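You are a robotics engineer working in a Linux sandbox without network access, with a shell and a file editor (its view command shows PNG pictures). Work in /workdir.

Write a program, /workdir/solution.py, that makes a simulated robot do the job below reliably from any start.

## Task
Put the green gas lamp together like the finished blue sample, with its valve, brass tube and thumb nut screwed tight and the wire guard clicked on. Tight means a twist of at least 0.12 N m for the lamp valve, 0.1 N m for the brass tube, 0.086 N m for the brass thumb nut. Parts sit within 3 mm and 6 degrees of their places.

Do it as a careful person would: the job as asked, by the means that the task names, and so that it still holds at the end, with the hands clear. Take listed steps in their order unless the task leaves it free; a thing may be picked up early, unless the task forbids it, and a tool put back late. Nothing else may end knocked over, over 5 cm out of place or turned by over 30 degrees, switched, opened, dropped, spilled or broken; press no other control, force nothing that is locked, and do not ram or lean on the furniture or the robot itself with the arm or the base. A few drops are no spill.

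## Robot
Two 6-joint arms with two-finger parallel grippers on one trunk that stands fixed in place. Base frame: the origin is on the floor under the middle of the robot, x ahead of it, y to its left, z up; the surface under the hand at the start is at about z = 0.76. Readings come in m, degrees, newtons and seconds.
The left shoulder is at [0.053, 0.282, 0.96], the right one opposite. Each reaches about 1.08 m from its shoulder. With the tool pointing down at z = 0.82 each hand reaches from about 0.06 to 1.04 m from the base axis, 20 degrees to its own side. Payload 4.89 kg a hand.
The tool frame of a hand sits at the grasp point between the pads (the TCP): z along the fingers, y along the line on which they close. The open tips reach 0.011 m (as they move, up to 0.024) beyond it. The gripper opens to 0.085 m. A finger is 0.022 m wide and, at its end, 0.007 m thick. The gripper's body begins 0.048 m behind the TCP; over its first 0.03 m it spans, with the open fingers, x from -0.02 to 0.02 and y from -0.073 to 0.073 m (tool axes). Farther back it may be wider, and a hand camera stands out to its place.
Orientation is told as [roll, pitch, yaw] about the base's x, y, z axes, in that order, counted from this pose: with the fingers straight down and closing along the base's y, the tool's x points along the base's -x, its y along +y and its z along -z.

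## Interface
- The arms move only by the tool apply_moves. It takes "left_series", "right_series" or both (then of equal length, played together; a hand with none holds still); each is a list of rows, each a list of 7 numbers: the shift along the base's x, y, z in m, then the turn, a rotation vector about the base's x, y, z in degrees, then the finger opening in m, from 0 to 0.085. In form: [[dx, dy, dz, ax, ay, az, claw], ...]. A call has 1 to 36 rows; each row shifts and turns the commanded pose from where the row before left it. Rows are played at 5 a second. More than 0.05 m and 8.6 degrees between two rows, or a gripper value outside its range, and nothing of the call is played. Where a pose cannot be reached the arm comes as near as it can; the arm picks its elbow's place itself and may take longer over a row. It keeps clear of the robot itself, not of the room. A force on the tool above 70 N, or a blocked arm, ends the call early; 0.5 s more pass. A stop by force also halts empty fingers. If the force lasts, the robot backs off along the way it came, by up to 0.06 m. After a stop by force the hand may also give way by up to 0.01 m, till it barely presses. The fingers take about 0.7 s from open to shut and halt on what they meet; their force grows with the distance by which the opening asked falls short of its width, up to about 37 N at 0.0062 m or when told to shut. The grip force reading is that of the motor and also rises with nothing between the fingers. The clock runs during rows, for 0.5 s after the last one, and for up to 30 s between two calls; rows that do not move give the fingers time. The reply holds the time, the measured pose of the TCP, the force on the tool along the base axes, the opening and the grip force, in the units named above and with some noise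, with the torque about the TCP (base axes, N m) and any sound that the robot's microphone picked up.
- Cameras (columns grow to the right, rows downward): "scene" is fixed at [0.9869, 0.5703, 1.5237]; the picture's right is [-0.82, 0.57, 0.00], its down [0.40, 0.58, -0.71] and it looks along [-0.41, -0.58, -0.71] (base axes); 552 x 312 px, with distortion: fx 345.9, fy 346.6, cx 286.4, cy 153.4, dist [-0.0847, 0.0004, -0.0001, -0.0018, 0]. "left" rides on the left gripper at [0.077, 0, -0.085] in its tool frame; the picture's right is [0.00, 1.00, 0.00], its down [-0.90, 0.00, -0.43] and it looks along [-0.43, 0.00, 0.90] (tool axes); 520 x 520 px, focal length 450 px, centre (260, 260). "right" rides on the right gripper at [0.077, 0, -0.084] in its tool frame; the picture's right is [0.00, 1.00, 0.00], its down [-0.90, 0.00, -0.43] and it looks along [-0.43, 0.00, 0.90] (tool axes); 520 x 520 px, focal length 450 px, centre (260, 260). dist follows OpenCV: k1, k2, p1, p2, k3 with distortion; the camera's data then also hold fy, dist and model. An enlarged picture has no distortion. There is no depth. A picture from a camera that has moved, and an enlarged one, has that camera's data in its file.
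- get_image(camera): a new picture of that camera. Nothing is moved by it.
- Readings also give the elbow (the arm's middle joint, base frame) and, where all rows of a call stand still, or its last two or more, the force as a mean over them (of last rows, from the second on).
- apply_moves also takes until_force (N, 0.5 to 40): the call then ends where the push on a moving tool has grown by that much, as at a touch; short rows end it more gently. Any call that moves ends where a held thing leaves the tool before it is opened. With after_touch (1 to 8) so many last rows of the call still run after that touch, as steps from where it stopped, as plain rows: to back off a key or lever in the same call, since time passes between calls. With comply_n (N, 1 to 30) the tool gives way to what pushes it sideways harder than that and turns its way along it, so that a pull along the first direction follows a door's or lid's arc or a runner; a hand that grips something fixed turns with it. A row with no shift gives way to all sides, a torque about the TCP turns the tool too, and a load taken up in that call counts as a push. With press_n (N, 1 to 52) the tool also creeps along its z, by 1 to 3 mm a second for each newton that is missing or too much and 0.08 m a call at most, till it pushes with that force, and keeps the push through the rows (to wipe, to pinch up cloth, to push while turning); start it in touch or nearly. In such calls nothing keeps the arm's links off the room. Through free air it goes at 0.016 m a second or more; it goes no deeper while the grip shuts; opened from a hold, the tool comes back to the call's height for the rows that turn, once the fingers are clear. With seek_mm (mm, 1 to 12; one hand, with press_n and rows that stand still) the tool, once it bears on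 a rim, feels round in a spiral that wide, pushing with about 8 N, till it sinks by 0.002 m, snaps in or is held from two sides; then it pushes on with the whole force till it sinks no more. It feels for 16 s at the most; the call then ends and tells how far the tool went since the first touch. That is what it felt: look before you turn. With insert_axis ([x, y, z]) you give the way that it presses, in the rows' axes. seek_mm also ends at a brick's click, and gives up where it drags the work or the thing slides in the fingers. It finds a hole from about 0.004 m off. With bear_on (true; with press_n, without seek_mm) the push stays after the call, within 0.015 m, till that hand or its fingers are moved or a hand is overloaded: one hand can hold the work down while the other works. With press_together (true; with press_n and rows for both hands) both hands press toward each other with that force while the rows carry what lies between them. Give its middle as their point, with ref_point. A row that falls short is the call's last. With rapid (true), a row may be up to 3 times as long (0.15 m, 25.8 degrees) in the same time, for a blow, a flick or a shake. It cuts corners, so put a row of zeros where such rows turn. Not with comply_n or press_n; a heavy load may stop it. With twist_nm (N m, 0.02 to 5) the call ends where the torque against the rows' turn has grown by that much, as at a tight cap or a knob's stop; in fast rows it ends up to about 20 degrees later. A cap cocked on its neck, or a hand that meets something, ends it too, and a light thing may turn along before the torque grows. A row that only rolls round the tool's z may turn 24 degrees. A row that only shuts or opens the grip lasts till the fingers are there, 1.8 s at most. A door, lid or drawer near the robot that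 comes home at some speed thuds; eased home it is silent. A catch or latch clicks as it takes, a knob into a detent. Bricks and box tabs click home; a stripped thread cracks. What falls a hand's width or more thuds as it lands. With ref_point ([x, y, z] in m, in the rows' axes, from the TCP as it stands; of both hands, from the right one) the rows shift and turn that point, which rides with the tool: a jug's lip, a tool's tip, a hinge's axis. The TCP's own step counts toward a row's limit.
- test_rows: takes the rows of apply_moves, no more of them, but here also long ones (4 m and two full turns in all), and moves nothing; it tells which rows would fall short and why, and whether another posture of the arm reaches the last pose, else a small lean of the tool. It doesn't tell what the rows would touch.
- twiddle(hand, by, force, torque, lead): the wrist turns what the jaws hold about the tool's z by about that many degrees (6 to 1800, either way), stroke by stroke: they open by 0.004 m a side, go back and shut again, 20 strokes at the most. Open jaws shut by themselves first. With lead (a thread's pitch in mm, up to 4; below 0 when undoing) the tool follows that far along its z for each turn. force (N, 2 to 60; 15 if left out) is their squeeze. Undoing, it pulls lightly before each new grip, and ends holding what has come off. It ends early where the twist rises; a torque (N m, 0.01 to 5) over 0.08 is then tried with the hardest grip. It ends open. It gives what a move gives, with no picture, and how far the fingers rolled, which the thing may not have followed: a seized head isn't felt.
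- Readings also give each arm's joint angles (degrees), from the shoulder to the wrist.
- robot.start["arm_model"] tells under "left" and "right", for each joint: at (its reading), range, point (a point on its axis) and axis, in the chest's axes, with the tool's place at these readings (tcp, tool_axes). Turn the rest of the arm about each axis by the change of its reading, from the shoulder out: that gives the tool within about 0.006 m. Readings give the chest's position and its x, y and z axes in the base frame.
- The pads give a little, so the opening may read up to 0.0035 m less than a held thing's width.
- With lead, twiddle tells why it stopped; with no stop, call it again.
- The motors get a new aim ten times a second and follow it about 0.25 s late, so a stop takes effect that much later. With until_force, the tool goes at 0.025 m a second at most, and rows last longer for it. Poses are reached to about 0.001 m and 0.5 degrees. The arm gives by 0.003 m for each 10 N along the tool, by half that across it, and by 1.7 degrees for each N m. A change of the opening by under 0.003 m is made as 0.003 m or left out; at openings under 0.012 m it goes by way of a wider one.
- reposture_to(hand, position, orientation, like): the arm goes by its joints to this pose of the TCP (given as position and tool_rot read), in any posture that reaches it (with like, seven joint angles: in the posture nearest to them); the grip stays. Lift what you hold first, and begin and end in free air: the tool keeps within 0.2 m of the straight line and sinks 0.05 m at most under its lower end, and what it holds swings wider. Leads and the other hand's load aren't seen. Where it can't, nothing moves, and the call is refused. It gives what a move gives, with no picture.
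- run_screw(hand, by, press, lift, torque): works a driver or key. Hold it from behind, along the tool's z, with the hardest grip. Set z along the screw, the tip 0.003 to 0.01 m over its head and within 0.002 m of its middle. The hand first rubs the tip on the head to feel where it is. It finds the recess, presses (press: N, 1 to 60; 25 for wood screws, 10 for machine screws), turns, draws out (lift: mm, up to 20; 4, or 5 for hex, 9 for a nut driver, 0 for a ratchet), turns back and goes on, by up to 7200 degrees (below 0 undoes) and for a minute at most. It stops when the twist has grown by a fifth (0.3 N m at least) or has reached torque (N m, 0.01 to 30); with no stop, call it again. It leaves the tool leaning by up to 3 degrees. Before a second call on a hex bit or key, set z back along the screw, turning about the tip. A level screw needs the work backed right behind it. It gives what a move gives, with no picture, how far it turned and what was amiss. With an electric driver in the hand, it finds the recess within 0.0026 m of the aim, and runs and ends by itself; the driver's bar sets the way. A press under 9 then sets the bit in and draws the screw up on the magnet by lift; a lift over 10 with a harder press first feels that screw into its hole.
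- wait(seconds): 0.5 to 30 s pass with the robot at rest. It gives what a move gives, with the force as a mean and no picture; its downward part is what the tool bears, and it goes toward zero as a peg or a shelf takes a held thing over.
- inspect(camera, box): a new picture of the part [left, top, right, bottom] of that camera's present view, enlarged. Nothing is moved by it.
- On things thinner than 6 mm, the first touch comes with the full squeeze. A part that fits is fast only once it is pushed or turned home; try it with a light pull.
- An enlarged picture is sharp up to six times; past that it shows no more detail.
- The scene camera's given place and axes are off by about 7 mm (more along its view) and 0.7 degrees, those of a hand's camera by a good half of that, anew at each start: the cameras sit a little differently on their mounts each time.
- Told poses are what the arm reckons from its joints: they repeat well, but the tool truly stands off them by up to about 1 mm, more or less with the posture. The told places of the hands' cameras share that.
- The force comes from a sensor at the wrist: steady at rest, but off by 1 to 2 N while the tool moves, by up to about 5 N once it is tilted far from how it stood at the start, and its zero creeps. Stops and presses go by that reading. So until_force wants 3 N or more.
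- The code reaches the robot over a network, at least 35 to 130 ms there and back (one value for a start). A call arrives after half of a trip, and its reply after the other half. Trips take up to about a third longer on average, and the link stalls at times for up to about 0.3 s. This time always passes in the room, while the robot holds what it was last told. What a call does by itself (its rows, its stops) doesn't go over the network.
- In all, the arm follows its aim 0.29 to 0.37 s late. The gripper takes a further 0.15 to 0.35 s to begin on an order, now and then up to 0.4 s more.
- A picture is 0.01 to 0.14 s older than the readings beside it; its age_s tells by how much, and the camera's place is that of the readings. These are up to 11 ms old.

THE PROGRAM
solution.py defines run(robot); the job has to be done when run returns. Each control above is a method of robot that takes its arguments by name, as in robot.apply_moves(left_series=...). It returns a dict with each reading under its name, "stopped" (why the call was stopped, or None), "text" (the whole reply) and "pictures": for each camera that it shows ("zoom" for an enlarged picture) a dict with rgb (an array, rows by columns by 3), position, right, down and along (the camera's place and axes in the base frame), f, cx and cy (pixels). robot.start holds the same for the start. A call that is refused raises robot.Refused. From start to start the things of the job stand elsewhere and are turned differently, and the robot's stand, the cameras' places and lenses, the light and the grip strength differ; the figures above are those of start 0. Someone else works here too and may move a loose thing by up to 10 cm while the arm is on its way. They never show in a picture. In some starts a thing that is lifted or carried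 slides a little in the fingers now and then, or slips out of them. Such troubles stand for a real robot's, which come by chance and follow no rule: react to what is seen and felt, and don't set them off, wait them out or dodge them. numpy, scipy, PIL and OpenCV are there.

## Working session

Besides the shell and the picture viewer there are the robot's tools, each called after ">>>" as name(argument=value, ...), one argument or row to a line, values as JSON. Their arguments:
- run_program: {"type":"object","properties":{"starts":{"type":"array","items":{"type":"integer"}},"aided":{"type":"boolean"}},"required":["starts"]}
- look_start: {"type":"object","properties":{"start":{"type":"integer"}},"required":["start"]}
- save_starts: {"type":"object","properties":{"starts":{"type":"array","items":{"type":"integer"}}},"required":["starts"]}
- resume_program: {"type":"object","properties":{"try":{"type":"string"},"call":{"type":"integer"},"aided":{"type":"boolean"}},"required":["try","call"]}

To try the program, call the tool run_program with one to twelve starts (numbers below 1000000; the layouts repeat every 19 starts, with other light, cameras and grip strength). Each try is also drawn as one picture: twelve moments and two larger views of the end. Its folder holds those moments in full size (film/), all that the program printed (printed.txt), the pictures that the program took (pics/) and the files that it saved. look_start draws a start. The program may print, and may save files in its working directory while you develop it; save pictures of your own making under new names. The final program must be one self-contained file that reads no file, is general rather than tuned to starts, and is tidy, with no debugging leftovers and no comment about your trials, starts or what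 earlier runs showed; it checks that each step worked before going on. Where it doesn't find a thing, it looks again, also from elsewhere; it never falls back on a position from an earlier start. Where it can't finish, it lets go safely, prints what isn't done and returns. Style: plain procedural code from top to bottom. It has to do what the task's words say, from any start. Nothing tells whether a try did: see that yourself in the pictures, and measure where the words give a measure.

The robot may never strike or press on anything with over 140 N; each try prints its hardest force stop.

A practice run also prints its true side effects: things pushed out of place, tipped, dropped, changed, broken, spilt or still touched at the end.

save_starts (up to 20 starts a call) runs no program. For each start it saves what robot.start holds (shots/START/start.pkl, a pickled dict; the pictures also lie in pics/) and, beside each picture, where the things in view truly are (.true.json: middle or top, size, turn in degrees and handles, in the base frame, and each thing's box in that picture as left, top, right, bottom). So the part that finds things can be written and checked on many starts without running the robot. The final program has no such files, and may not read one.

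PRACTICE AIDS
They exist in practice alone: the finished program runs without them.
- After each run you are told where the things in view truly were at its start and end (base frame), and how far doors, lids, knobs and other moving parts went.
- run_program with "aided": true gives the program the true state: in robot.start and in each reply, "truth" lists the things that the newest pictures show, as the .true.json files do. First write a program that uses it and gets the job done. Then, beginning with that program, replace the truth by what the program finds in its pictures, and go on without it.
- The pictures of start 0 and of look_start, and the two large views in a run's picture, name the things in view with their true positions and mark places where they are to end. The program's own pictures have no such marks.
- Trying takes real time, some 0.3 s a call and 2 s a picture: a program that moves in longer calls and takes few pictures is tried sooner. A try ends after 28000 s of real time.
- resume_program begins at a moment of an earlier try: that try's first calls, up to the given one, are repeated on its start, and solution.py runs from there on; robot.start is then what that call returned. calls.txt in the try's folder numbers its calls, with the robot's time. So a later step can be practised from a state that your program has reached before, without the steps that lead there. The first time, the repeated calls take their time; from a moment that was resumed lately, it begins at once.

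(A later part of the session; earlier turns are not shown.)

```bash
cd /workdir && cat src/10_geom* src/20_models* src/30_fit* src/40_arm*
```

```text
from itertools import product
from types import SimpleNamespace

import cv2
import numpy as np
from scipy.optimize import least_squares
from scipy.spatial.transform import Rotation

MM = 0.001
EX, EY, UP = np.eye(3)
TABLE = 0.76
SIDE = {"left": 1, "right": -1}
ORDER = ["valve", "holder", "tube", "burner", "mantle", "glass", "guard", "hood", "nut"]

# What the program knows at the moment; run() fills it.
now = SimpleNamespace()


class Setback(Exception):
    """A step didn't work; the text says what was seen or felt."""


def best_first(entries):
    """Sorts tuples that begin with a score."""
    return sorted(entries, key=lambda entry: -entry[0])


def unit(v):
    return np.asarray(v, float) / np.linalg.norm(v)


def cross(a, b):
    return np.array([a[1] * b[2] - a[2] * b[1], a[2] * b[0] - a[0] * b[2], a[0] * b[1] - a[1] * b[0]])


def turn(axis, degrees):
    return cv2.Rodrigues(unit(axis) * np.radians(degrees))[0]


def turn_between(axes_from, axes_to):
    """Rotation vector in degrees."""
    return Rotation.from_matrix(axes_to @ axes_from.T).as_rotvec(degrees=True)


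def heading(degrees):
    return np.array([np.cos(np.radians(degrees)), np.sin(np.radians(degrees)), 0.0])


def tilt_of(pose):
    """Degrees by which a part's own axis is off the vertical."""
    return np.degrees(np.arccos(np.clip(pose[1][2, 2], -1, 1)))


def is_lying(pose):
    return 20 < tilt_of(pose) < 160


def is_upset(pose):
    return tilt_of(pose) >= 160


def gap(a, b):
    """Level distance between two points."""
    return np.hypot(a[0] - b[0], a[1] - b[1])


def compose(outer, inner):
    return outer[0] + outer[1] @ inner[0], outer[1] @ inner[1]


def invert(pose):
    return -pose[1].T @ pose[0], pose[1].T


def shifted(pose, by):
    return pose[0] + by, pose[1]


def tool_axes(yaw, lean=0.0):
    """Fingers down, turned by yaw, and leaning so that the hand's camera comes lower."""
    return turn(UP, yaw) @ turn(EY, -lean) @ np.diag([-1.0, 1.0, -1.0])


# ---------------------------------------------------------------- the parts' shapes
# A part is a list of turned solids. A profile lists (radius, height) in mm. A part's own frame
# has its origin in the middle of its foot and z along its axis; a pose is (origin, axes).
# Paints are (red over green, blue over green, lightness), as logarithms relative to the table's wood.
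GREEN, BLUE, BRASS, RED = (-1.3, 0.05, -0.3), (-1.3, 1.23, -0.2), (-0.25, -0.5, 0.1), (0.8, 0.55, -0.4)
STEEL, WHITE, BLACK, CLAY = (-0.42, 0.46, 0.25), (-0.47, 0.5, 0.6), (-0.38, 0.5, -1.2), (-0.1, 0.36, -0.9)
CLEAR, RIM = (-0.12, 0.15, 0.0), (-0.3, 0.34, 0.2)


def solid(paint, profile, origin=(0, 0, 0), axes=np.eye(3), rims=True):
    profile = np.array(profile, float)
    raster = np.zeros((int(profile[:, 1].max() * 10) + 5, int(profile[:, 0].max() * 10) + 5), np.uint8)
    cv2.fillPoly(raster, [np.round(profile * 10 + [0, 1]).astype(np.int32)], 1)
    raster = cv2.erode(raster, np.ones((3, 3), np.uint8))
    return dict(paint=paint, profile=profile * MM, origin=np.array(origin) * MM, axes=axes, rims=rims, raster=raster)


def rod(paint, radius, start, direction, length):
    across = unit(np.cross(direction, [0.3, 0.9, 0.2]))
    axes = np.stack([across, np.cross(direction, across), direction], 1)
    return solid(paint, [(0, 0), (radius, 0), (radius, length), (0, length)], start, axes, rims=False)


FEET = (0, 120, 240)
SHAPES = {
    "cartridge": [solid(GREEN, [(0, 20), (53.5, 20), (53.5, 62), (52, 68), (38, 86), (16, 93), (0, 93)], rims=False),
                  rod(BLACK, 57, (0, 0, 0), UP, 20),
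                  *[rod(BLACK, 9, heading(a) * 55 + 8 * UP, heading(a), 35) for a in FEET],
                  solid(GREEN, [(0, 93), (16, 93), (16, 96), (0, 96)]),
                  solid(BRASS, [(0, 96), (5.2, 96), (5.2, 102), (4.25, 103), (0, 103)])],
    "valve": [solid(BLACK, [(0, 8), (5.85, 8), (5.85, 0), (15.95, 0), (15.95, 32), (13.7, 34), (0, 34)]),
              solid(BRASS, [(0, 34), (3.9, 34), (3.9, 41), (3, 43), (0, 43)]),
              solid(RED, [(0, 15), (2.5, 15), (2.5, 20), (7.95, 20), (7.95, 28), (6.9, 29), (0, 29)],
                    (0, 0, 17.7), turn(EY, 90))],
    "holder": [solid(STEEL, [(4.65, 0), (32.45, 0), (32.45, 3), (28.15, 3), (28.15, 15), (26.9, 15), (25.65, 13.8),
                             (25.65, 3), (4.65, 3), (4.65, 0)])],
    "tube": [solid(BRASS, [(0, 7), (4.6, 7), (4.6, 0), (8.5, 0), (8.5, 25), (7.6, 26), (4, 26), (4, 34), (3.2, 35), (0, 35)])],
    "burner": [solid(CLAY, [(0, 9), (4.6, 9), (4.6, 0), (11, 0), (11, 10.5), (5, 10.5), (5, 20), (4, 21), (0, 21)])],
    "mantle": [solid(WHITE, [(0, 11), (5.6, 11), (5.6, 0), (9.5, 0), (9.5, 12), (10.35, 23.5), (5.3, 33), (0, 33)])],
    "glass": [solid(CLEAR, [(22.1, 0), (24.95, 0), (24.95, 78), (22.1, 78), (22.1, 0)])],
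    "guard": [solid(STEEL, [(28.8, 0), (32, 0), (32, 9.1), (28.8, 9.1), (28.8, 0)]),
              solid(STEEL, [(0, 80.4), (8.9, 80.4), (8.9, 94), (2.9, 94), (2.9, 113), (2.2, 114), (0, 114)]),
              *[rod(STEEL, 1.4, heading(a) * 30.4 + 9 * UP, UP, 74) for a in (45, 135, 225, 315)],
              *[rod(STEEL, 1.4, heading(a) * 8 + 83 * UP, heading(a), 22.4) for a in (45, 135, 225, 315)]],
    "hood": [solid(GREEN, [(3.6, 6), (9.5, 6), (9.5, 0), (37.95, 0), (37.95, 2.5), (11, 9.9), (11, 21), (3.6, 21), (3.6, 6)])],
    "nut": [solid(BRASS, [(0, 6), (3.6, 6), (3.6, 0), (10.9, 0), (10.8, 11.1), (8.8, 13), (0, 13)])],
}
# Heights of the parts' feet over the table in the finished lamp.
SEAT = dict(cartridge=0, valve=0.096, holder=0.13, tube=0.133, burner=0.159, mantle=0.1695, glass=0.133, guard=0.133,
            hood=0.2207, nut=0.2417)
# The height on each part that its position is best seen at.
MIDDLE = dict(cartridge=0.098, sample=0.098, valve=0.02, holder=0.008, tube=0.016, burner=0.01, mantle=0.017, glass=0.05,
              guard=0.055, hood=0.01, nut=0.008, nipple=0.098, neck=0.036, boss=0.1, stud=0.004)


def stacked(names, base="cartridge"):
    """The solids of these parts where they sit in the lamp, in the frame of base."""
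    return [dict(body, origin=body["origin"] + UP * (SEAT[name] - SEAT[base])) for name in names for body in SHAPES[name]]


SHAPES["sample"] = [dict(body, paint=BLUE if body["paint"] == GREEN else body["paint"]) for body in stacked(SEAT)]
# Round pieces of the lamp to aim at.
MARKS = dict(nipple=SHAPES["cartridge"][-2:], neck=SHAPES["valve"][:2], boss=SHAPES["guard"][1:2],
             stud=[solid(STEEL, [(2.95, 0), (2.95, 4), (0, 4)])])
OWNER = dict(nipple="cartridge", neck="valve", boss="guard", stud="guard")
SHAPES.update(MARKS)
SEAT.update(nipple=0, neck=SEAT["valve"], boss=SEAT["guard"], stud=0.242)


# ---------------------------------------------------------------- fitting a shape to a picture

def project(view, points):
    local = (points - view["at"]) @ view["axes"]
    return view["f"] * local[..., :2] / np.maximum(local[..., 2:], 1e-4) + view["centre"]


def sample(image, pixels):
    flat = pixels.reshape(-1, pixels.shape[-2], 2).astype(np.float32)
    values = cv2.remap(image, flat[..., 0], flat[..., 1], cv2.INTER_LINEAR, borderMode=cv2.BORDER_REPLICATE)
    return values.reshape(pixels.shape[:-1] + image.shape[2:])


def in_picture(pixels, margin=2):
    return ((pixels > margin) & (pixels < 519 - margin)).all(-1)


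def inside(shape, points):
    hit = np.zeros(points.shape[:-1], bool)
    for body in shape:
        local = (points - body["origin"]) @ body["axes"]
        rows, cols = body["raster"].shape
        row = np.clip(local[..., 2] * 1e4 + 1.5, 0, rows - 1).astype(int)
        col = np.minimum(np.hypot(local[..., 0], local[..., 1]) * 1e4 + 0.5, cols - 1).astype(int)
        hit |= body["raster"][row, col] > 0
    return hit


def outline(shape, eye, hiding):
    """Points and tangents of the rims and silhouettes that show from eye, in the part's frame."""
    points, tangents = [], []
    for body in shape:
        own = (eye - body["origin"]) @ body["axes"]
        own_points, own_tangents = [], []
        for (r0, s0), (r1, s1) in zip(body["profile"], body["profile"][1:]):
            if body["rims"] and r0 > 0:
                a = np.linspace(0, 2 * np.pi, int(24 + 3000 * r0), endpoint=False)
                own_points.append(np.stack([r0 * np.cos(a), r0 * np.sin(a), s0 + 0 * a], 1))
                own_tangents.append(np.stack([-np.sin(a), np.cos(a), 0 * a], 1))
            if s1 - s0 < 2 * MM:
                continue
            cosine = (r0 + (r1 - r0) / (s1 - s0) * (own[2] - s0)) / max(np.hypot(own[0], own[1]), 1e-6)
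            if abs(cosine) < 1:
                for a in np.arctan2(own[1], own[0]) + np.arccos(cosine) * np.array([-1, 1]):
                    ends = np.array([[r * np.cos(a), r * np.sin(a), s] for r, s in ((r0, s0), (r1, s1))])
                    t = np.linspace(0.08, 0.92, min(24, int(2 + 700 * (s1 - s0))))[:, None]
                    own_points.append(ends[0] + t * (ends[1] - ends[0]))
                    own_tangents.append(np.tile(unit(ends[1] - ends[0]), (len(t), 1)))
        if own_points:
            points.append(np.vstack(own_points) @ body["axes"].T + body["origin"])
            tangents.append(np.vstack(own_tangents) @ body["axes"].T)
    points, tangents = np.vstack(points + [np.zeros((0, 3))]), np.vstack(tangents + [np.zeros((0, 3))])
    rays = (eye - points) / np.linalg.norm(eye - points, axis=1, keepdims=True)
    steps = np.r_[0.5:6:0.5, 6:100:1.5] * MM
    shows = ~inside(hiding, points[:, None] + rays[:, None] * steps[:, None]).any(1)
    return points[shows], tangents[shows]


def edges_in(view, name, pose):
    """The part's visible edge points (base frame), their pixels and their normals in the picture."""
    at, axes = pose
    part = OWNER.get(name, name)
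    on_lamp = part in now.built or at[2] > TABLE + 0.08 and gap(at, now.things["cartridge"][0]) < 0.01
    hiding = [body for body in stacked({part, *now.built} if on_lamp else [part], name) if body["paint"] != CLEAR or name != "glass"]
    points, tangents = outline(SHAPES[name], (view["at"] - at) @ axes, hiding)
    points, tangents = points @ axes.T + at, tangents @ axes.T
    pixels = project(view, points)
    along = project(view, points + tangents * 1e-4) - pixels
    normals = along[:, ::-1] * [1, -1] / np.maximum(np.linalg.norm(along, axis=1, keepdims=True), 1e-9)
    between_fingers = np.abs((points - view["tool"][0]) @ view["tool"][1][:, 1]) < view["opening"] / 2
    keep = in_picture(pixels) & (between_fingers | (sample(view["fingers"], pixels) < 0.5))
    keep &= sample(view["screened"], pixels) < 0.5
    return points[keep], pixels[keep], normals[keep]


def nearest_edges(view, pixels, normals, reach):
    """How far along each normal the picture's edge lies (pixels), and how clear it is (0 to 1)."""
    offsets = np.linspace(-reach, reach, 25)
    step = max(1.0, reach / 12)
    image = cv2.GaussianBlur(view["image"], (0, 0), step * 0.8)
    line = pixels[:, None] + normals[:, None] * offsets[:, None]
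    slope = np.linalg.norm(sample(image, line + normals[:, None] * step) - sample(image, line - normals[:, None] * step), axis=2)
    peak = (slope[:, 1:-1] >= slope[:, :-2]) & (slope[:, 1:-1] > slope[:, 2:])
    merit = peak * np.sqrt(slope[:, 1:-1]) * np.exp(-0.5 * (offsets[1:-1] / (0.6 * reach)) ** 2)
    best = merit.argmax(1) + 1
    before, top, after = (slope[np.arange(len(best)), best + k] for k in (-1, 0, 1))
    shift = np.clip(0.5 * (before - after) / np.minimum(before - 2 * top + after, -1e-6), -0.5, 0.5)
    clarity = np.clip((top - 0.05) / 0.15, 0, 1) * peak.any(1)
    return offsets[best] + shift * (offsets[1] - offsets[0]), clarity


def best_shifts(view, name, pose, radius):
    """Slides the outline across the picture by up to radius (m); gives (score, shift in pixels) of the best places."""
    _, pixels, normals = edges_in(view, name, pose)
    if len(pixels) < 20:
        return [(0.0, np.zeros(2))]
    reach = radius * view["f"] / np.linalg.norm(pose[0] - view["at"])
    step = max(1.0, reach / 24)
    image = cv2.GaussianBlur(view["image"], (0, 0), step * 0.8)
    dx, dy = (cv2.Sobel(image, -1, *order, scale=step / 4) for order in ((1, 0), (0, 1)))
    tensor = np.dstack([(dx * dx).sum(2), 2 * (dx * dy).sum(2), (dy * dy).sum(2)])
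    line = np.arange(-reach, reach + step / 2, step)
    shifts = np.stack(np.meshgrid(line, line), -1).reshape(-1, 2)
    thin = slice(None, None, 1 + len(pixels) // 300)
    nx, ny = normals[thin].T
    values = sample(tensor, pixels[thin] + shifts[:, None])
    across = np.sqrt(np.maximum((values * np.stack([nx * nx, nx * ny, ny * ny], 1)).sum(2), 0))
    lengthwise = np.sqrt(np.maximum((values * np.stack([ny * ny, -nx * ny, nx * nx], 1)).sum(2), 0))
    slope = np.maximum(across - lengthwise, 0)
    scores = (slope / (slope + 0.12)).mean(1).astype(np.float32)
    peaks = np.flatnonzero(scores == cv2.dilate(scores.reshape(len(line), -1), np.ones((3, 3), np.uint8)).ravel())
    return [(scores[peak], shifts[peak]) for peak in peaks[np.argsort(-scores[peaks])[:3]]]


def refine(views, name, pose, slack, frame=np.eye(3), reaches=(1.5, 1.0, 0.6, 0.4, 0.3, 0.3), prior=None):
    """Pulls the pose onto the pictures' edges. slack: how far it may be off along (mm) and
    about (degrees) the axes of frame. Gives the pose and the share of the outline that matches."""
    slack = np.array(slack, float) * np.repeat([MM, np.pi / 180], 3) + 1e-7
    at, axes = pose
    prior = pose if prior is None else prior
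    match = 0.0
    for reach in reaches:
        middle = at + axes[:, 2] * MIDDLE[name]
        gone = np.r_[middle - prior[0] - prior[1][:, 2] * MIDDLE[name], Rotation.from_matrix(axes @ prior[1].T).as_rotvec()]
        normal = np.eye(6)
        pull = -(gone.reshape(2, 3) @ frame).ravel() / slack
        matches = []
        for view in views:
            points, pixels, normals = edges_in(view, name, (at, axes))
            if len(points) < 20:
                return (at, axes), 0.0
            size = np.linalg.norm(middle - view["at"]) / view["f"]
            span = max(reach * MM / size, 2.0)
            offset, clarity = nearest_edges(view, pixels, normals, span)
            moves = [axis * 1e-5 for axis in frame.T] + [np.cross(axis, points - middle) * 1e-5 for axis in frame.T]
            slopes = np.stack([((project(view, points + m) - pixels) * normals).sum(1) for m in moves], 1) * 1e5 * slack
            weight = clarity / (1 + (offset / (0.4 * span)) ** 2) / (0.6 * span) ** 2
            normal += slopes.T @ (slopes * weight[:, None])
            pull += slopes.T @ (offset * weight)
            matches.append(np.minimum(2 * clarity, 1) * (np.abs(offset) < 0.6 * span))
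        shift, spin = (np.linalg.solve(normal, pull) * slack).reshape(2, 3) @ frame.T
        axes = Rotation.from_rotvec(spin).as_matrix() @ axes
        at = middle + shift - axes[:, 2] * MIDDLE[name]
        match = np.concatenate(matches).mean()
    return (at, axes), match


def ray_to_plane(view, pixel, point, normal=UP):
< truncated lines 301-312 >
...or entry in best_first(found)]


def best_of(fits):
    return max(fits, key=lambda fit: fit[1])


# ---------------------------------------------------------------- the arms: reach and clearance

LIMITS = np.array([[-120, 120], [-60, 105], [14, 155], [-55, 260], [22, 158], [-168, 168]])
UPPER_ARM, FOREARM, WRIST_SIDE, WRIST_AHEAD, TOOL_LENGTH = 0.425, 0.392, 0.134, 0.1, 0.242


def shoulder(hand):
    return np.array([0.06, 0.42 * SIDE[hand], 0.96])


def joints_for(hand, pose):
    """The six joint angles that put the tool at pose, elbow up; the elbow's is 0 when out of reach."""
    side, x, z = SIDE[hand], pose[1][:, 0], pose[1][:, 2]
    wrist = pose[0] - TOOL_LENGTH * z - shoulder(hand)
    swing = np.arctan2(wrist[1], wrist[0]) + np.arcsin(side * WRIST_SIDE / max(np.hypot(*wrist[:2]), WRIST_SIDE))
    ahead = heading(np.degrees(swing))
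    across = cross(UP, ahead)
    link = unit(cross(across, -z) + 1e-9)
    pitch = np.arctan2(-link[2], link @ ahead)
    out, rise = wrist @ ahead - WRIST_AHEAD * np.cos(pitch), wrist[2] + WRIST_AHEAD * np.sin(pitch)
    elbow = np.arccos(np.clip((out ** 2 + rise ** 2 - UPPER_ARM ** 2 - FOREARM ** 2) / (2 * UPPER_ARM * FOREARM), -1, 1))
    lift = np.arctan2(out, rise) - np.arctan2(FOREARM * np.sin(elbow), UPPER_ARM + FOREARM * np.cos(elbow))
    roll = -side * np.arctan2(x @ cross(z, -link), x @ -link)
    return np.degrees([-side * swing, lift, elbow, lift + elbow - pitch, np.arccos(np.clip(-side * z @ across, -1, 1)), roll])


def links_at(hand, joints):
    """The elbow, the three corners of the wrist, and the tool's axes at these joint angles."""
    side = SIDE[hand]
    _, lift, elbow, wrist, lean, roll = np.radians(joints)
    ahead = heading(-side * joints[0])
    across = cross(UP, ahead)
    link = ahead * np.cos(lift + elbow - wrist) - UP * np.sin(lift + elbow - wrist)
    corners = shoulder(hand) + np.cumsum([UPPER_ARM * (ahead * np.sin(lift) + UP * np.cos(lift)),
                                          FOREARM * (ahead * np.sin(lift + elbow) + UP * np.cos(lift + elbow)),
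                                          -side * WRIST_SIDE * across, WRIST_AHEAD * link], 0)
    z = -side * across * np.cos(lean) - cross(link, across) * np.sin(lean)
    x = -link * np.cos(roll) + side * cross(z, link) * np.sin(roll)
    return corners, np.stack([x, cross(z, x), z], 1)


def tip_length(opening):
    """How far the finger tips reach beyond the TCP."""
    return np.interp(opening / MM, [8, 20, 32, 50, 60, 70, 85], [24.5, 24.3, 23.5, 20.8, 19.1, 16.3, 10.9]) * MM


PAD = 0.011  # half a pad's width


def tip_height(pose, opening):
    """How far the lowest corner of the fingers is over the table."""
    return pose[0][2] + pose[1][2] @ [0, 0, tip_length(opening)] - np.abs(pose[1][2]) @ [PAD, opening / 2 + 0.007, 0] - TABLE


def hand_balls(opening):
    """Balls (x, y, z, radius) that cover the gripper, in the tool frame; the first twelve are the tips."""
    half, tip = opening / MM / 2, tip_length(opening) / MM
    balls = [(x, s * (half + 3.5), tip - z, 4) for z in (4, 9) for x in (-7.5, 0, 7.5) for s in (-1, 1)]
    balls += [(x, s * (half + 7), tip - z, 8) for z in (15, 24, 33) for x in (-4.5, 4.5) for s in (-1, 1)]
    balls += [(0, s * y, z, r) for s in (-1, 1)
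              for y, z, r in ((half + 12, tip - 48, 16), (half + 20, tip - 64, 19), (48 + 0.15 * half, -78, 19), (24, -68, 21))]
    balls += [(0, 0, -68, 21), (81, 0, -99, 20), (55, 0, -112, 12)] + [(0, 0, z, 43) for z in range(-120, -290, -32)]
    return np.array(balls) * MM


# Balls along each part's own axis: (height, radius) in mm.
BALLS = dict(valve=[(15, 23), (28, 20)], holder=[(8, 33)], tube=[(7, 11), (20, 11), (30, 7)], burner=[(8, 14)],
             mantle=[(8, 12), (23, 12)], glass=[(10, 27), (39, 29), (68, 27)], guard=[(6, 33), (40, 35), (74, 33), (105, 10)],
             hood=[(8, 39)], nut=[(6, 13)])
# Each thing's rough outline: (radius, up to this height) in mm.
STEPS = dict(cartridge=[(58, 22), (55, 72), (41, 88), (18, 103)], sample=[(59, 75), (41, 235), (14, 256)],
             valve=[(16, 34), (4, 43)], holder=[(33, 15)], tube=[(9, 35)], burner=[(11, 21)], mantle=[(11, 33)],
             glass=[(25, 78)], guard=[(32, 85), (9, 114)], hood=[(38, 6), (22, 10), (11, 21)], nut=[(11, 13)])


def posts_of(name, pose):
    """Vertical cylinders (x, y, radius, top) that cover a thing."""
    at, axes = pose
    steps = np.array(STEPS[name]) * MM
    if not is_lying(pose):
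        found = [(*at[:2], r, at[2] + h * (axes[2, 2] > 0)) for r, h in steps]
    else:
        found, across = [], unit(cross(UP, axes[:, 2]))
        for height in np.linspace(0.004, steps[-1, 1] - 0.004, int(steps[-1, 1] / 0.012) + 2):
            r, middle = steps[steps[:, 1] >= height][0, 0], at + axes[:, 2] * height
            for aside in np.linspace(-1, 1, int(r / 0.007)) * max(r - 0.009, 0) if r > 0.014 else [0]:
                found.append((*(middle + across * aside)[:2], min(r + MM, 0.011), middle[2] + r))
    if name == "valve":
        knob = at + axes @ [0.022, 0, 0.0177]
        found.append((*knob[:2], 0.011, knob[2] + 0.008))
    if name in ("cartridge", "sample"):
        found += [(*(at + axes @ heading(a) * r)[:2], 0.015, at[2] + 0.02) for a in FEET for r in (0.065, 0.082)]
    return found


def posts(*without):
    things = [post for name, pose in now.things.items() if name not in without for post in posts_of(name, pose)]
    return np.array(things + now.clutter + [(9, 9, 0, 0)])


def distances(points, around):
    """From each point to the nearest post."""
    beside = np.hypot(points[:, :1] - around[:, 0], points[:, 1:2] - around[:, 1]) - around[:, 2]
    return np.sqrt((np.maximum(beside, 0) ** 2 + np.maximum(points[:, 2:] - around[:, 3], 0) ** 2).min(1))


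def clearance(hand, pose, opening, around, load=None):
    """The least room (m) between the arm with its load and the posts or the table; -1 if out of reach."""
    joints = joints_for(hand, pose)
    if (joints < LIMITS[:, 0]).any() or (joints > LIMITS[:, 1]).any():
        return -1.0
    balls = hand_balls(opening)
    if load:
        name, held = load
        balls = np.vstack([balls] + [[*(held[0] + held[1][:, 2] * h * MM), r * MM] for h, r in BALLS[name]])
    corners = links_at(hand, joints)[0]
    steps = np.array([-0.25, 0, 0.25, 0.5, 0.75, 0.88, 1])[:, None]
    arm = np.vstack([a + steps * (b - a) for a, b in zip(corners, corners[1:])])
    centres = np.vstack([arm, balls[:, :3] @ pose[1].T + pose[0]])
    radii = np.r_[np.full(len(arm), 0.05), balls[:, 3]]
    room = (distances(centres, around) - radii).min()
    bulky = np.r_[0:len(arm), len(arm) + 24:len(centres) - (len(BALLS[load[0]]) if load else 0)]
    return min(room, (centres[bulky, 2] - radii[bulky]).min() - TABLE)


# ---------------------------------------------------------------- the arms: moving

def call(control, **arguments):
    try:
        now.reading = getattr(now.robot, control)(**arguments)
    except now.robot.Refused as refusal:
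        raise Setback(f"{control} was refused: {refusal}")
    now.sounds += [text for text in now.reading["text"].splitlines() if text.startswith("heard")]
    return now.reading


def tool(hand):
    """The measured pose of the TCP, in heights that put the table at TABLE."""
    rotation = Rotation.from_euler("xyz", now.reading[hand + "_tool_rot"], degrees=True).as_matrix()
    return np.array(now.reading[hand + "_position"]) - UP * now.rise[hand], rotation @ tool_axes(0)


def width(hand):
    return now.reading[hand + "_grip_width"]


def play(hand, poses, **options):
    """Plays the poses, one a row. Gives the reason if the robot stopped early."""
    rows = [[*(b[0] - a[0]), *turn_between(a[1], b[1]), now.claw[hand]] for a, b in zip([now.aim[hand]] + poses, poses)]
    for first in range(0, len(rows), 36):
        stopped = call("apply_moves", **{hand + "_series": np.array(rows[first:first + 36]).tolist()}, **options)["stopped"]
        if stopped:
            now.aim[hand] = tool(hand)
            if "left the tool" in stopped:
                name, now.load[hand] = (now.load[hand] or ["part"])[0], None
                raise Setback(f"the {name} has slipped out of the fingers")
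            return stopped
    now.aim[hand] = poses[-1]
    return None


def between(start, end, share):
    spin = Rotation.from_rotvec(turn_between(start[1], end[1]) * share, degrees=True).as_matrix()
    return start[0] + (end[0] - start[0]) * share, spin @ start[1]


def line(start, end, step):
    count = int(max(np.linalg.norm(end[0] - start[0]) / step, np.linalg.norm(turn_between(start[1], end[1])) / 8)) + 1
    return [between(start, end, share) for share in np.arange(1, count + 1) / count]


def glide(hand, poses, **options):
    """Plays poses in free air, lets the arm settle and takes note of what it falls short by."""
    stopped = play(hand, poses + poses[-1:] * 2, **options)
    if stopped:
        raise Setback(f"the {hand} hand was stopped: {stopped}")
    off = np.linalg.norm(tool(hand)[0] - poses[-1][0])
    if off > 0.008:
        now.aim[hand] = tool(hand)
        raise Setback(f"the {hand} hand fell {off / MM:.0f} mm short")
    now.aim[hand] = between(poses[-1], tool(hand), 0.5 if off < MM else 1)


def move(hand, pose, step=0.02):
    glide(hand, line(now.aim[hand], pose, step))


def feel(hand, pose, force, step=0.002):
    """Moves straight toward pose till something pushes back; tells whether it did."""
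    return bool(play(hand, line(now.aim[hand], pose, step), until_force=force))


def set_claw(hand, opening, pause=1):
    now.claw[hand] = float(np.clip(opening, 0, 0.085))
    play(hand, [now.aim[hand]] * pause)


def sweep(hand, start, end, step):
    """Poses on a straight line, with the wrist's joints turning evenly, so that none winds up."""
    first, last = joints_for(hand, start), joints_for(hand, end)
    if np.abs(last - first)[4:].max() < 45 and np.linalg.norm(turn_between(start[1], end[1])) < 45:
        return line(start, end, step)
    count = int(max(np.linalg.norm(end[0] - start[0]) / step, np.linalg.norm(turn_between(start[1], end[1])) / 7.5)) + 1
    while True:
        poses = [(start[0] + (end[0] - start[0]) * t, links_at(hand, first + (last - first) * t)[1])
                 for t in np.arange(1, count + 1) / count]
        widest = max(np.linalg.norm(turn_between(a[1], b[1])) for a, b in zip([start] + poses, poses))
        if widest < 8.2:
            return poses
        count = int(count * widest / 8) + 1


HIGH = TABLE + 0.14  # with the TCP this high, the fingers pass over any loose part


def ways(start, end, loaded):
    """Many ways from one point to another by two points between, the best first. An empty hand
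    crosses high if it can; a load is kept low, where it has not far to fall."""
    via = np.tile([start, start, end, end], (1800, 1, 1))
    level, uneven, sloping = via[:500], via[500:900], via[900:]
    level[:, 1:3, 2] = max(start[2], end[2]) + np.r_[np.arange(16) * 0.015, now.chance.uniform(-0.05, 0.2, 484)][:, None]
    uneven[:, 1:3, 2] += now.chance.uniform(0, 0.25, (400, 2))
    via[16:900, 1:3] += now.chance.normal([-0.04, 0, 0], [0.06, 0.06, 0.02], (884, 2, 3))
    sloping[:, 1] += (end - start) * now.chance.uniform(-0.4, 0.9, (900, 1)).clip(0) * [1, 1, 0]
    sloping[:, 1] += now.chance.uniform([-0.05, -0.03, 0], [0.03, 0.03, 0.08], (900, 3))
    sloping[:, 2] += (sloping[:, 1] - end) * now.chance.uniform([0, 0, -0.4], [0.8, 0.8, 1], (900, 3)).clip(0)
    lengths, heights = np.linalg.norm(np.diff(via, axis=1), axis=2), via[..., 2] - TABLE
    if loaded:
        costs = (lengths * (1 + 15 * (heights[:, 1:] + heights[:, :-1]))).sum(1) / 4
    else:
        costs = lengths.sum(1) + 2 * lengths[:, 1] * (via[:, 1:3, 2].min(1) < HIGH)
    return via[np.argsort(costs + np.repeat([0, 0.06, 0.25, 0.02 if loaded else 0.25], [16, 484, 400, 900]))]


def route(hand, start, end, openings, load):
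    """The best way that keeps clear, as three legs: away, across and on to the end. The fingers have
    one opening on the first and another on the rest."""
    around, options = posts(), ways(start[0], end[0], bool(load))
    ends = [(pose[0], clearance(hand, pose, opening, around, load)) for pose, opening in zip((start, end), openings)]

    def is_clear(pose, opening, margin):
        need = min([margin] + [max(room, -0.004) - 0.002 + 0.15 * np.linalg.norm(pose[0] - at) for at, room in ends])
        far_from_ends = min(np.linalg.norm(pose[0] - at) for at, _ in ends) > 0.03
        if tip_height(pose, opening) < (0.015 if far_from_ends else min(0.002, tip_height(start, opening) - MM)):
            return False
        if load and far_from_ends:
            at, axes = compose(pose, load[1])
            lowest = min(at[2] + axes[2, 2] * h * MM - r * MM for h, r in BALLS[load[0]])
            if lowest < TABLE + 0.01 or inset(at) < 0.02:
                return False
        return clearance(hand, pose, opening, around, load) >= need

    step = 0.025 if load else 0.04
    for margin in (0.025, 0.012):
        for way in options:
            first, second = (way[1], start[1]), (way[2], end[1])
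            if not (is_clear(first, max(openings), margin) and is_clear(second, openings[1], margin)):
                continue
            legs = [line(start, first, step), sweep(hand, first, second, step), line(second, end, step)]
            if all(is_clear(pose, opening, margin) for leg, opening in zip(legs, (openings[0], max(openings), openings[1])) for pose in leg):
                return [leg + leg[-1:] for leg in legs]
    raise Setback(f"no clear way for the {hand} hand")


def travel(hand, pose, opening=None):
    """A longer move round whatever is in the way. The other hand makes room first. Down among the
    parts it goes by feel, since one of them may have been moved."""
    for other in SIDE:
        if other != hand and not now.parked[other]:
            park(other)
    now.parked[hand] = False
    up, across, down = route(hand, now.aim[hand], pose, (width(hand), opening or width(hand)), now.load[hand])
    if opening and abs(opening - width(hand)) > 2 * MM:
        glide(hand, up)
        up, now.claw[hand] = [], min(float(opening), 0.085)
    hanging = np.linalg.norm(now.load[hand][1][0]) if now.load[hand] else 0
    if pose[0][2] - hanging > HIGH or across[-1][0][2] - pose[0][2] < 0.01:
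        glide(hand, up + across + down)
    else:
        count = sum(at[2] - hanging > HIGH for at, _ in down)
        glide(hand, up + across + down[:count])
        glide(hand, down[count:], until_force=10)


def park(hand):
    pose = np.array([0.48, 0.4 * SIDE[hand], 1.08]), tool_axes(0)
    glide(hand, sum(route(hand, now.aim[hand], pose, [width(hand)] * 2, None), []))
    now.parked[hand] = True


def inset(at):
    """How far a point lies inside the table's edges."""
    near, far, right, left = now.table
    return min(at[0] - near, far - at[0], at[1] - right, left - at[1])
```

```bash
cd /workdir && tail -n 14 src/30_fit*; cat src/50_camera* src/55_find* 
```

```text
def slides(view, name, poses, radius, normal=UP):
    """Shifts each pose in a plane by up to radius. Gives (shifted pose, pose) where the outline matches, the best first."""
    found = []
    for pose in poses:
        middle = middle_of(name, pose)
        for score, shift in best_shifts(view, name, pose, radius):
            found.append((score, shifted(pose, ray_to_plane(view, project(view, middle) + shift, middle, normal) - middle), pose))
    return [entry[1:] for entry in best_first(found)]


def best_of(fits):
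    return max(fits, key=lambda fit: fit[1])


# ---------------------------------------------------------------- taking pictures

def middle_of(name, pose):
    return pose[0] + pose[1][:, 2] * MIDDLE[name]


def blot(view, mask, points):
    """Fills in the part of the picture that the points span."""
    points = points[(points - view["at"]) @ view["axes"][:, 2] > 0.01]
    if len(points) > 2:
        cv2.fillConvexPoly(mask, cv2.convexHull(np.clip(project(view, points), -2e4, 2e4).astype(np.int32)), 1)


def hull_of(shape, pose, grown=0.0):
    """For each of a shape's solids, points round it."""
    ring = np.array([heading(a) for a in range(0, 360, 20)])
    return [(np.vstack([ring * (r + grown) + UP * (s + way * grown) for r, s in body["profile"] for way in (-1, 1)])
             @ body["axes"].T + body["origin"]) @ pose[1].T + pose[0] for body in shape]


def camera_of(hand, pose):
    """A hand's camera with its tool at pose."""
    at, axes = compose(pose, now.mount[hand])
    return dict(at=at, axes=axes, f=450, centre=259.5)


def view_from(hand, picture):
    view = dict(camera_of(hand, tool(hand)), f=picture["f"], centre=np.array([picture["cx"], picture["cy"]]) - 0.5,
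                rgb=picture["rgb"], image=np.log(picture["rgb"].astype(np.float32) + 30), hand=hand, tool=tool(hand),
                opening=width(hand), fingers=np.zeros((520, 520), np.float32), screened=np.zeros((520, 520), np.float32))
    half, tip, grown = width(hand) / MM / 2, tip_length(width(hand)) / MM, 0.6 if now.calibrated[hand] else 5
    for side in (-1, 1):
        for x, ys, zs in ((11, (half, half + 7.5), (tip - 38, tip)), (11, (half, half + 14), (tip - 38, tip - 5)),
                          (19, (half - 2, half + 36), (tip - 62, tip - 33))):
            box = np.array([(a * (x + grown), side * (y + b * grown), z + c * grown)
                            for a in (-1, 1) for y, b in zip(ys, (-1, 1)) for z, c in zip(zs, (-1, 1))]) * MM
            blot(view, view["fingers"], box @ view["tool"][1].T + view["tool"][0])
    return view


def wide_view(hand):
    return view_from(hand, now.robot.get_image(camera=hand)["pictures"][hand])


def close_view(hand, name, pose, spare=0.006):
    """An enlarged picture of a part where it is thought to be."""
    points = np.vstack(hull_of(SHAPES[name], pose, spare))
    pixels = np.clip(project(camera_of(hand, tool(hand)), points), 0, 520)
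    size = int(np.clip(np.ptp(pixels, axis=0).max(), 88, 500))
    corner = np.clip((pixels.min(0) + pixels.max(0) - size) / 2, 0, 520 - size).astype(int)
    box = [*corner.tolist(), *(corner + size).tolist()]
    view = view_from(hand, now.robot.inspect(camera=hand, box=box)["pictures"]["zoom"])
    distance = gap(view["at"], middle_of(name, pose))
    in_front = {other: at for other, at in now.things.items()
                if pose[0][2] < TABLE + 0.04 and gap(at[0], pose[0]) > 0.02 and gap(view["at"], middle_of(other, at)) < distance}
    if now.load[hand]:
        in_front[now.load[hand][0]] = compose(view["tool"], now.load[hand][1])
    for other, at in in_front.items():
        for points in hull_of(SHAPES[other], at, 2 * MM) if other != name else []:
            blot(view, view["screened"], points)
    return view


# ---------------------------------------------------------------- finding things on the table

def hues_of(view):
    """The picture in the terms of the paints: zero is the wood, the commonest warm colour."""
    logs = np.log(cv2.GaussianBlur(view["rgb"], (0, 0), 0.7).astype(np.float32) + 8)
    hues = np.dstack([logs[..., 0] - logs[..., 1], logs[..., 2] - logs[..., 1], logs.mean(2)])
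    warmth = hues[..., 0] - hues[..., 1]
    return hues - np.median(hues[np.abs(warmth - np.percentile(warmth, 85)) < 0.25], 0)


def stressed(hues):
    """Lightness counts less than colour, and not at all on wood, where the shadows lie."""
    weight = 0.45 * np.clip(np.hypot(hues[..., 0], hues[..., 1]) * 5 - 0.6, 0, 1)
    return np.stack([hues[..., 0], hues[..., 1], hues[..., 2] * weight], -1).astype(np.float32)


def seen_in(view, image, points):
    """The image's values at points of the room; NaN where they are out of sight."""
    pixels = project(view, points)
    return np.where(in_picture(pixels) & (sample(view["fingers"], pixels) < 0.5), sample(image, pixels), np.nan)


def cells(step):
    """Points of the table's plane, as far as the arms can come."""
    return np.stack(np.meshgrid(np.arange(0.3, 1.16, step), np.arange(-0.8, 0.8, step), [TABLE], indexing="ij"), -1)[:, :, 0]


def find_table(views):
    """The table's near, far, right and left edge, from where the wood shows."""
    grid = cells(0.005)
    wood = np.zeros(grid.shape[:2], np.uint8)
    for view in views:
        wood |= seen_in(view, np.linalg.norm(view["hues"][..., :2], axis=2), grid) < 0.22
    wood = cv2.morphologyEx(cv2.medianBlur(wood, 5), cv2.MORPH_OPEN, np.ones((9, 9), np.uint8))
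    count, labels = cv2.connectedComponents(wood)
    if count < 2:
        raise Setback("no table shows")
    top = grid[labels == np.bincount(labels[labels > 0]).argmax()]
    return top[:, 0].min(), top[:, 0].max(), top[:, 1].min(), top[:, 1].max()


def shape_of(name):
    return stacked(now.built) if name == "cartridge" else SHAPES[name]


def skin_of(shape):
    """Points all over a shape, and their paints."""
    points, paints = [], []
    for body in shape:
        for a, b in zip(body["profile"], body["profile"][1:]):
            for r, s in np.linspace(a, b, int(np.linalg.norm(b - a) / 0.0008) + 2):
                around = np.linspace(0, 2 * np.pi, int(r * 8000) + 4)
                points.append(np.stack([r * np.cos(around), r * np.sin(around), s + 0 * around], 1) @ body["axes"].T + body["origin"])
                paints.append(np.tile(RIM if body["paint"] == CLEAR and a[1] == b[1] > 0 else body["paint"], (len(around), 1)))
    return np.vstack(points), stressed(np.vstack(paints))


def likeness(view, skin, pose, reach):
    """Paints the part into the view, up to reach pixels off. Gives the best likeness (0 to 1), the
    share of the part that is in sight, and the shift."""
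    points = skin[0] @ pose[1].T + pose[0]
    pixels = np.round(project(view, points)).astype(int)
    if not in_picture(pixels, reach + 9 - BORDER).all():
        return 0.0, 0.0, np.zeros(2)
    corner, size = pixels.min(0) - 7, np.ptp(pixels, axis=0) + 15
    order = np.argsort(points @ -view["axes"][:, 2])
    painted = np.zeros((size[1], size[0], 3), np.float32)
    painted[tuple((pixels - corner)[order, ::-1].T)] = skin[1][order]
    near = cv2.dilate(painted.any(2).astype(np.float32), np.ones((15, 15), np.uint8))
    painted = cv2.GaussianBlur(painted, (0, 0), 1.0)
    x, y = corner + BORDER - reach
    window = np.s_[y:y + size[1] + 2 * reach, x:x + size[0] + 2 * reach]
    free = view["free"][window]
    hues = view["padded"][window] * free[..., None]
    power = (painted ** 2).sum(2)
    both, own, theirs = (cv2.matchTemplate(a, b, cv2.TM_CCORR)
                         for a, b in ((hues, painted), (free, power), ((hues ** 2).sum(2), near)))
    scores = 2 * both / (own + theirs + 1e-3)
    best = np.unravel_index((scores * np.minimum(own / power.sum() + 0.4, 1)).argmax(), scores.shape)
    return scores[best], own[best] / power.sum(), np.array(best[::-1]) - reach


BORDER = 150
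# Lying: the foot's height over the table (mm), the tilt, and the rolls (degrees).
LYING = dict(valve=(16, 90, (78, -78)), tube=(8.5, 90, (0,)), guard=(33.2, 97.3, (0,)), burner=(11, 90, (0,)),
             mantle=(9.5, 87, (0,)), glass=(25, 90, (0,)), nut=(10.9, 90, (0,)))

# Upside down: the foot's height over the table (mm).
UPSET = dict(holder=15, hood=21, nut=13)


def rests(name):
    """The ways in which a part can rest on the table, with its middle over the origin."""
    yaws = dict(cartridge=range(0, 120, 8), sample=range(0, 120, 8), valve=range(0, 360, 20), guard=range(0, 90, 15))
    ways = [(0, turn(UP, yaw)) for yaw in yaws.get(name, [0])]
    if name in LYING:
        height, tilt, rolls = LYING[name]
        headings = range(0, 180 if name in ("glass", "nut") else 360, 10 if name == "guard" else 20)
        ways += [(height, turn(UP, yaw) @ turn(EY, tilt) @ turn(UP, roll)) for roll in rolls for yaw in headings]
    if name in UPSET:
        ways.append((UPSET[name], turn(EX, 180)))
    return [(UP * (TABLE + height * MM) - axes[:, 2] * [1, 1, 0] * MIDDLE[name], axes) for height, axes in ways]


def open_up(view, things):
    """Notes the pixels that show the table, or something on it other than these things."""
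    top, taken = np.zeros((2, 520, 520), np.float32)
    near, far, right, left = now.table
    blot(view, top, np.array([(x, y, TABLE) for x in (near + 0.006, far + 0.3) for y in (right + 0.006, left - 0.006)]))
    for name, pose in things.items():
        for points in hull_of(SHAPES[name], pose, 0.004):
            blot(view, taken, points)
    view["free"] = np.pad(top * (1 - taken) * (1 - view["fingers"]), BORDER)
    view["padded"] = np.pad(stressed(view["hues"]), ((BORDER, BORDER), (BORDER, BORDER), (0, 0)))


# Half the size of a thing's main patch of colour, and that patch's height over the table (mm).
PATCH = dict(sample=(50, 70), cartridge=(50, 70), valve=(17, 18), holder=(30, 8), tube=(11, 10), burner=(10, 10),
             mantle=(11, 17), glass=(30, 50), guard=(45, 28), hood=(35, 8), nut=(10, 8))


def hints(view, name):
    """(strength, place, view) wherever a patch of about the thing's colour and size shows within reach."""
    paint, hues = stressed(np.array(SHAPES[name][0]["paint"])), view["padded"]
    alike = np.clip(hues @ paint / (paint @ paint), 0, 1) * (hues @ unit(paint) > 0.8 * np.linalg.norm(hues, axis=2))
    spread = PATCH[name][0] * MM * view["f"] / (view["at"][2] - TABLE) * 0.6
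    alike = cv2.resize((alike * view["free"]).astype(np.float32), None, fx=0.5, fy=0.5, interpolation=cv2.INTER_AREA)
    blobs = cv2.GaussianBlur(alike, (0, 0), spread / 2) - cv2.GaussianBlur(alike, (0, 0), spread)
    for row, col in np.argwhere((blobs == cv2.dilate(blobs, np.ones((9, 9), np.uint8))) & (blobs > 0.02)):
        at = ray_to_plane(view, np.array([col, row]) * 2 + 0.5 - BORDER, UP * (TABLE + PATCH[name][1] * MM)) * [1, 1, 0]
        if min(gap(at, shoulder(hand)) for hand in SIDE) < 1.02:
            yield blobs[row, col], at, view


def rated(views, view, skin, name, pose):
    """(score, name, pose) after a fit to one view's edges; the score draws on all views."""
    match = 0.7
    if name in ORDER:
        pose, match = refine([view], name, pose, slack_of(name, pose), level_frame(pose), (4, 3, 2, 2))
    scores, shares = np.array([likeness(other, skin, pose, 12)[:2] for other in views]).T
    return 0.7 * scores @ shares ** 2 / ((shares ** 2).sum() + 0.1) + 0.3 * match - 0.03 * is_upset(pose), name, pose


def best_rest(view, skin, name, ways, at):
    """The way to rest, and the place near at, in which the thing looks most like the picture; None if it doesn't."""
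    for _ in range(3):
        trials = [(*likeness(view, skin, shifted(way, at), 8 + PATCH[name][0] // 2), shifted(way, at)) for way in ways]
        score, _, shift, pose = max(trials, key=lambda trial: trial[0] * min(trial[1] + 0.4, 1))
        if score < 0.35:
            return None
        middle = middle_of(name, pose)
        by = ray_to_plane(view, project(view, middle) + shift, middle) - middle
        at = at + by
        if np.abs(shift).max() < 6 + PATCH[name][0] // 4:
            break
    return shifted(pose, by)


def candidates(views, name):
    """(score, name, pose) for the places where the thing might be."""
    skin, tried, found = skin_of(shape_of(name)), [], []
    kinds = [[way for way in rests(name) if abs(tilt_of(way) - tilt) < 20] for tilt in (0, 90, 180)]
    for _, at, view in best_first(hint for view in views for hint in hints(view, name)):
        if len(tried) >= (12 if name in ORDER else 3) or any(gap(at, other) < PATCH[name][0] * MM / 2 + 0.004 for other in tried):
            continue
        tried.append(at)
        poses = [best_rest(view, skin, name, ways, at) for ways in kinds if ways]
        found += [rated(views, view, skin, name, pose) for pose in poses if pose is not None]
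    return found


def locate(views, wanted):
    """The poses of the wanted things that show. The big and plain ones go first and are then left out."""
    things = {}
    for group in (["sample"], ["cartridge"], ["hood", "valve"], ["holder", "tube", "nut", "mantle"], ["burner", "guard", "glass"],
                  ORDER):
        for view in views:
            open_up(view, things)
        found = [entry for name in group if name in wanted and name not in things for entry in candidates(views, name)]
        for score, name, pose in best_first(found):
            middle = middle_of(name, pose)
            taken = any(gap(middle, post) < post[2] + 0.003 for other in things for post in posts_of(other, things[other]))
            if score > 0.62 and name not in things and not taken and inset(middle) > 0:
                things[name] = pose
        if "cartridge" in things:
            things.update({name: shifted(things["cartridge"], UP * SEAT[name]) for name in now.built})
    return things


def find_clutter(views, things):
    """Posts for whatever else stands on the table: columns that no view looks through."""
    grid = cells(0.015)
    columns = grid.reshape(-1, 1, 3) + UP * np.arange(0.004, 0.25, 0.01)[:, None]
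    odd = []
    for view in views:
        open_up(view, things)
        strange = (np.hypot(view["hues"][..., 0], view["hues"][..., 1]) > 0.25) | (view["hues"][..., 2] < -0.6)
        strange = cv2.morphologyEx(strange.astype(np.float32), cv2.MORPH_CLOSE, np.ones((9, 9), np.uint8))
        free = view["free"][BORDER:-BORDER, BORDER:-BORDER] > 0
        odd.append(seen_in(view, np.where(free, strange, np.nan).astype(np.float32), columns))
    filled = ~(np.array(odd) < 0.5).any(0) & (np.array(odd) > 0.5).any(0)
    levels = np.cumprod(filled, 1).sum(1).reshape(grid.shape[:2]).astype(np.uint8)
    levels = np.minimum(levels, np.maximum(cv2.medianBlur(levels, 3), 1))
    known = np.array([post for name, pose in things.items() for post in posts_of(name, pose)] + [(9, 9, 0, 0)])
    places, heights = grid[levels > 0], levels[levels > 0] * 0.01
    return [(*at[:2], 0.012, TABLE + height) for at, height, apart in zip(places, heights, distances(places, known))
            if apart > 0.02 and inset(at) > 0.02 and min(gap(at, shoulder(hand)) for hand in SIDE) < 1.05]
```

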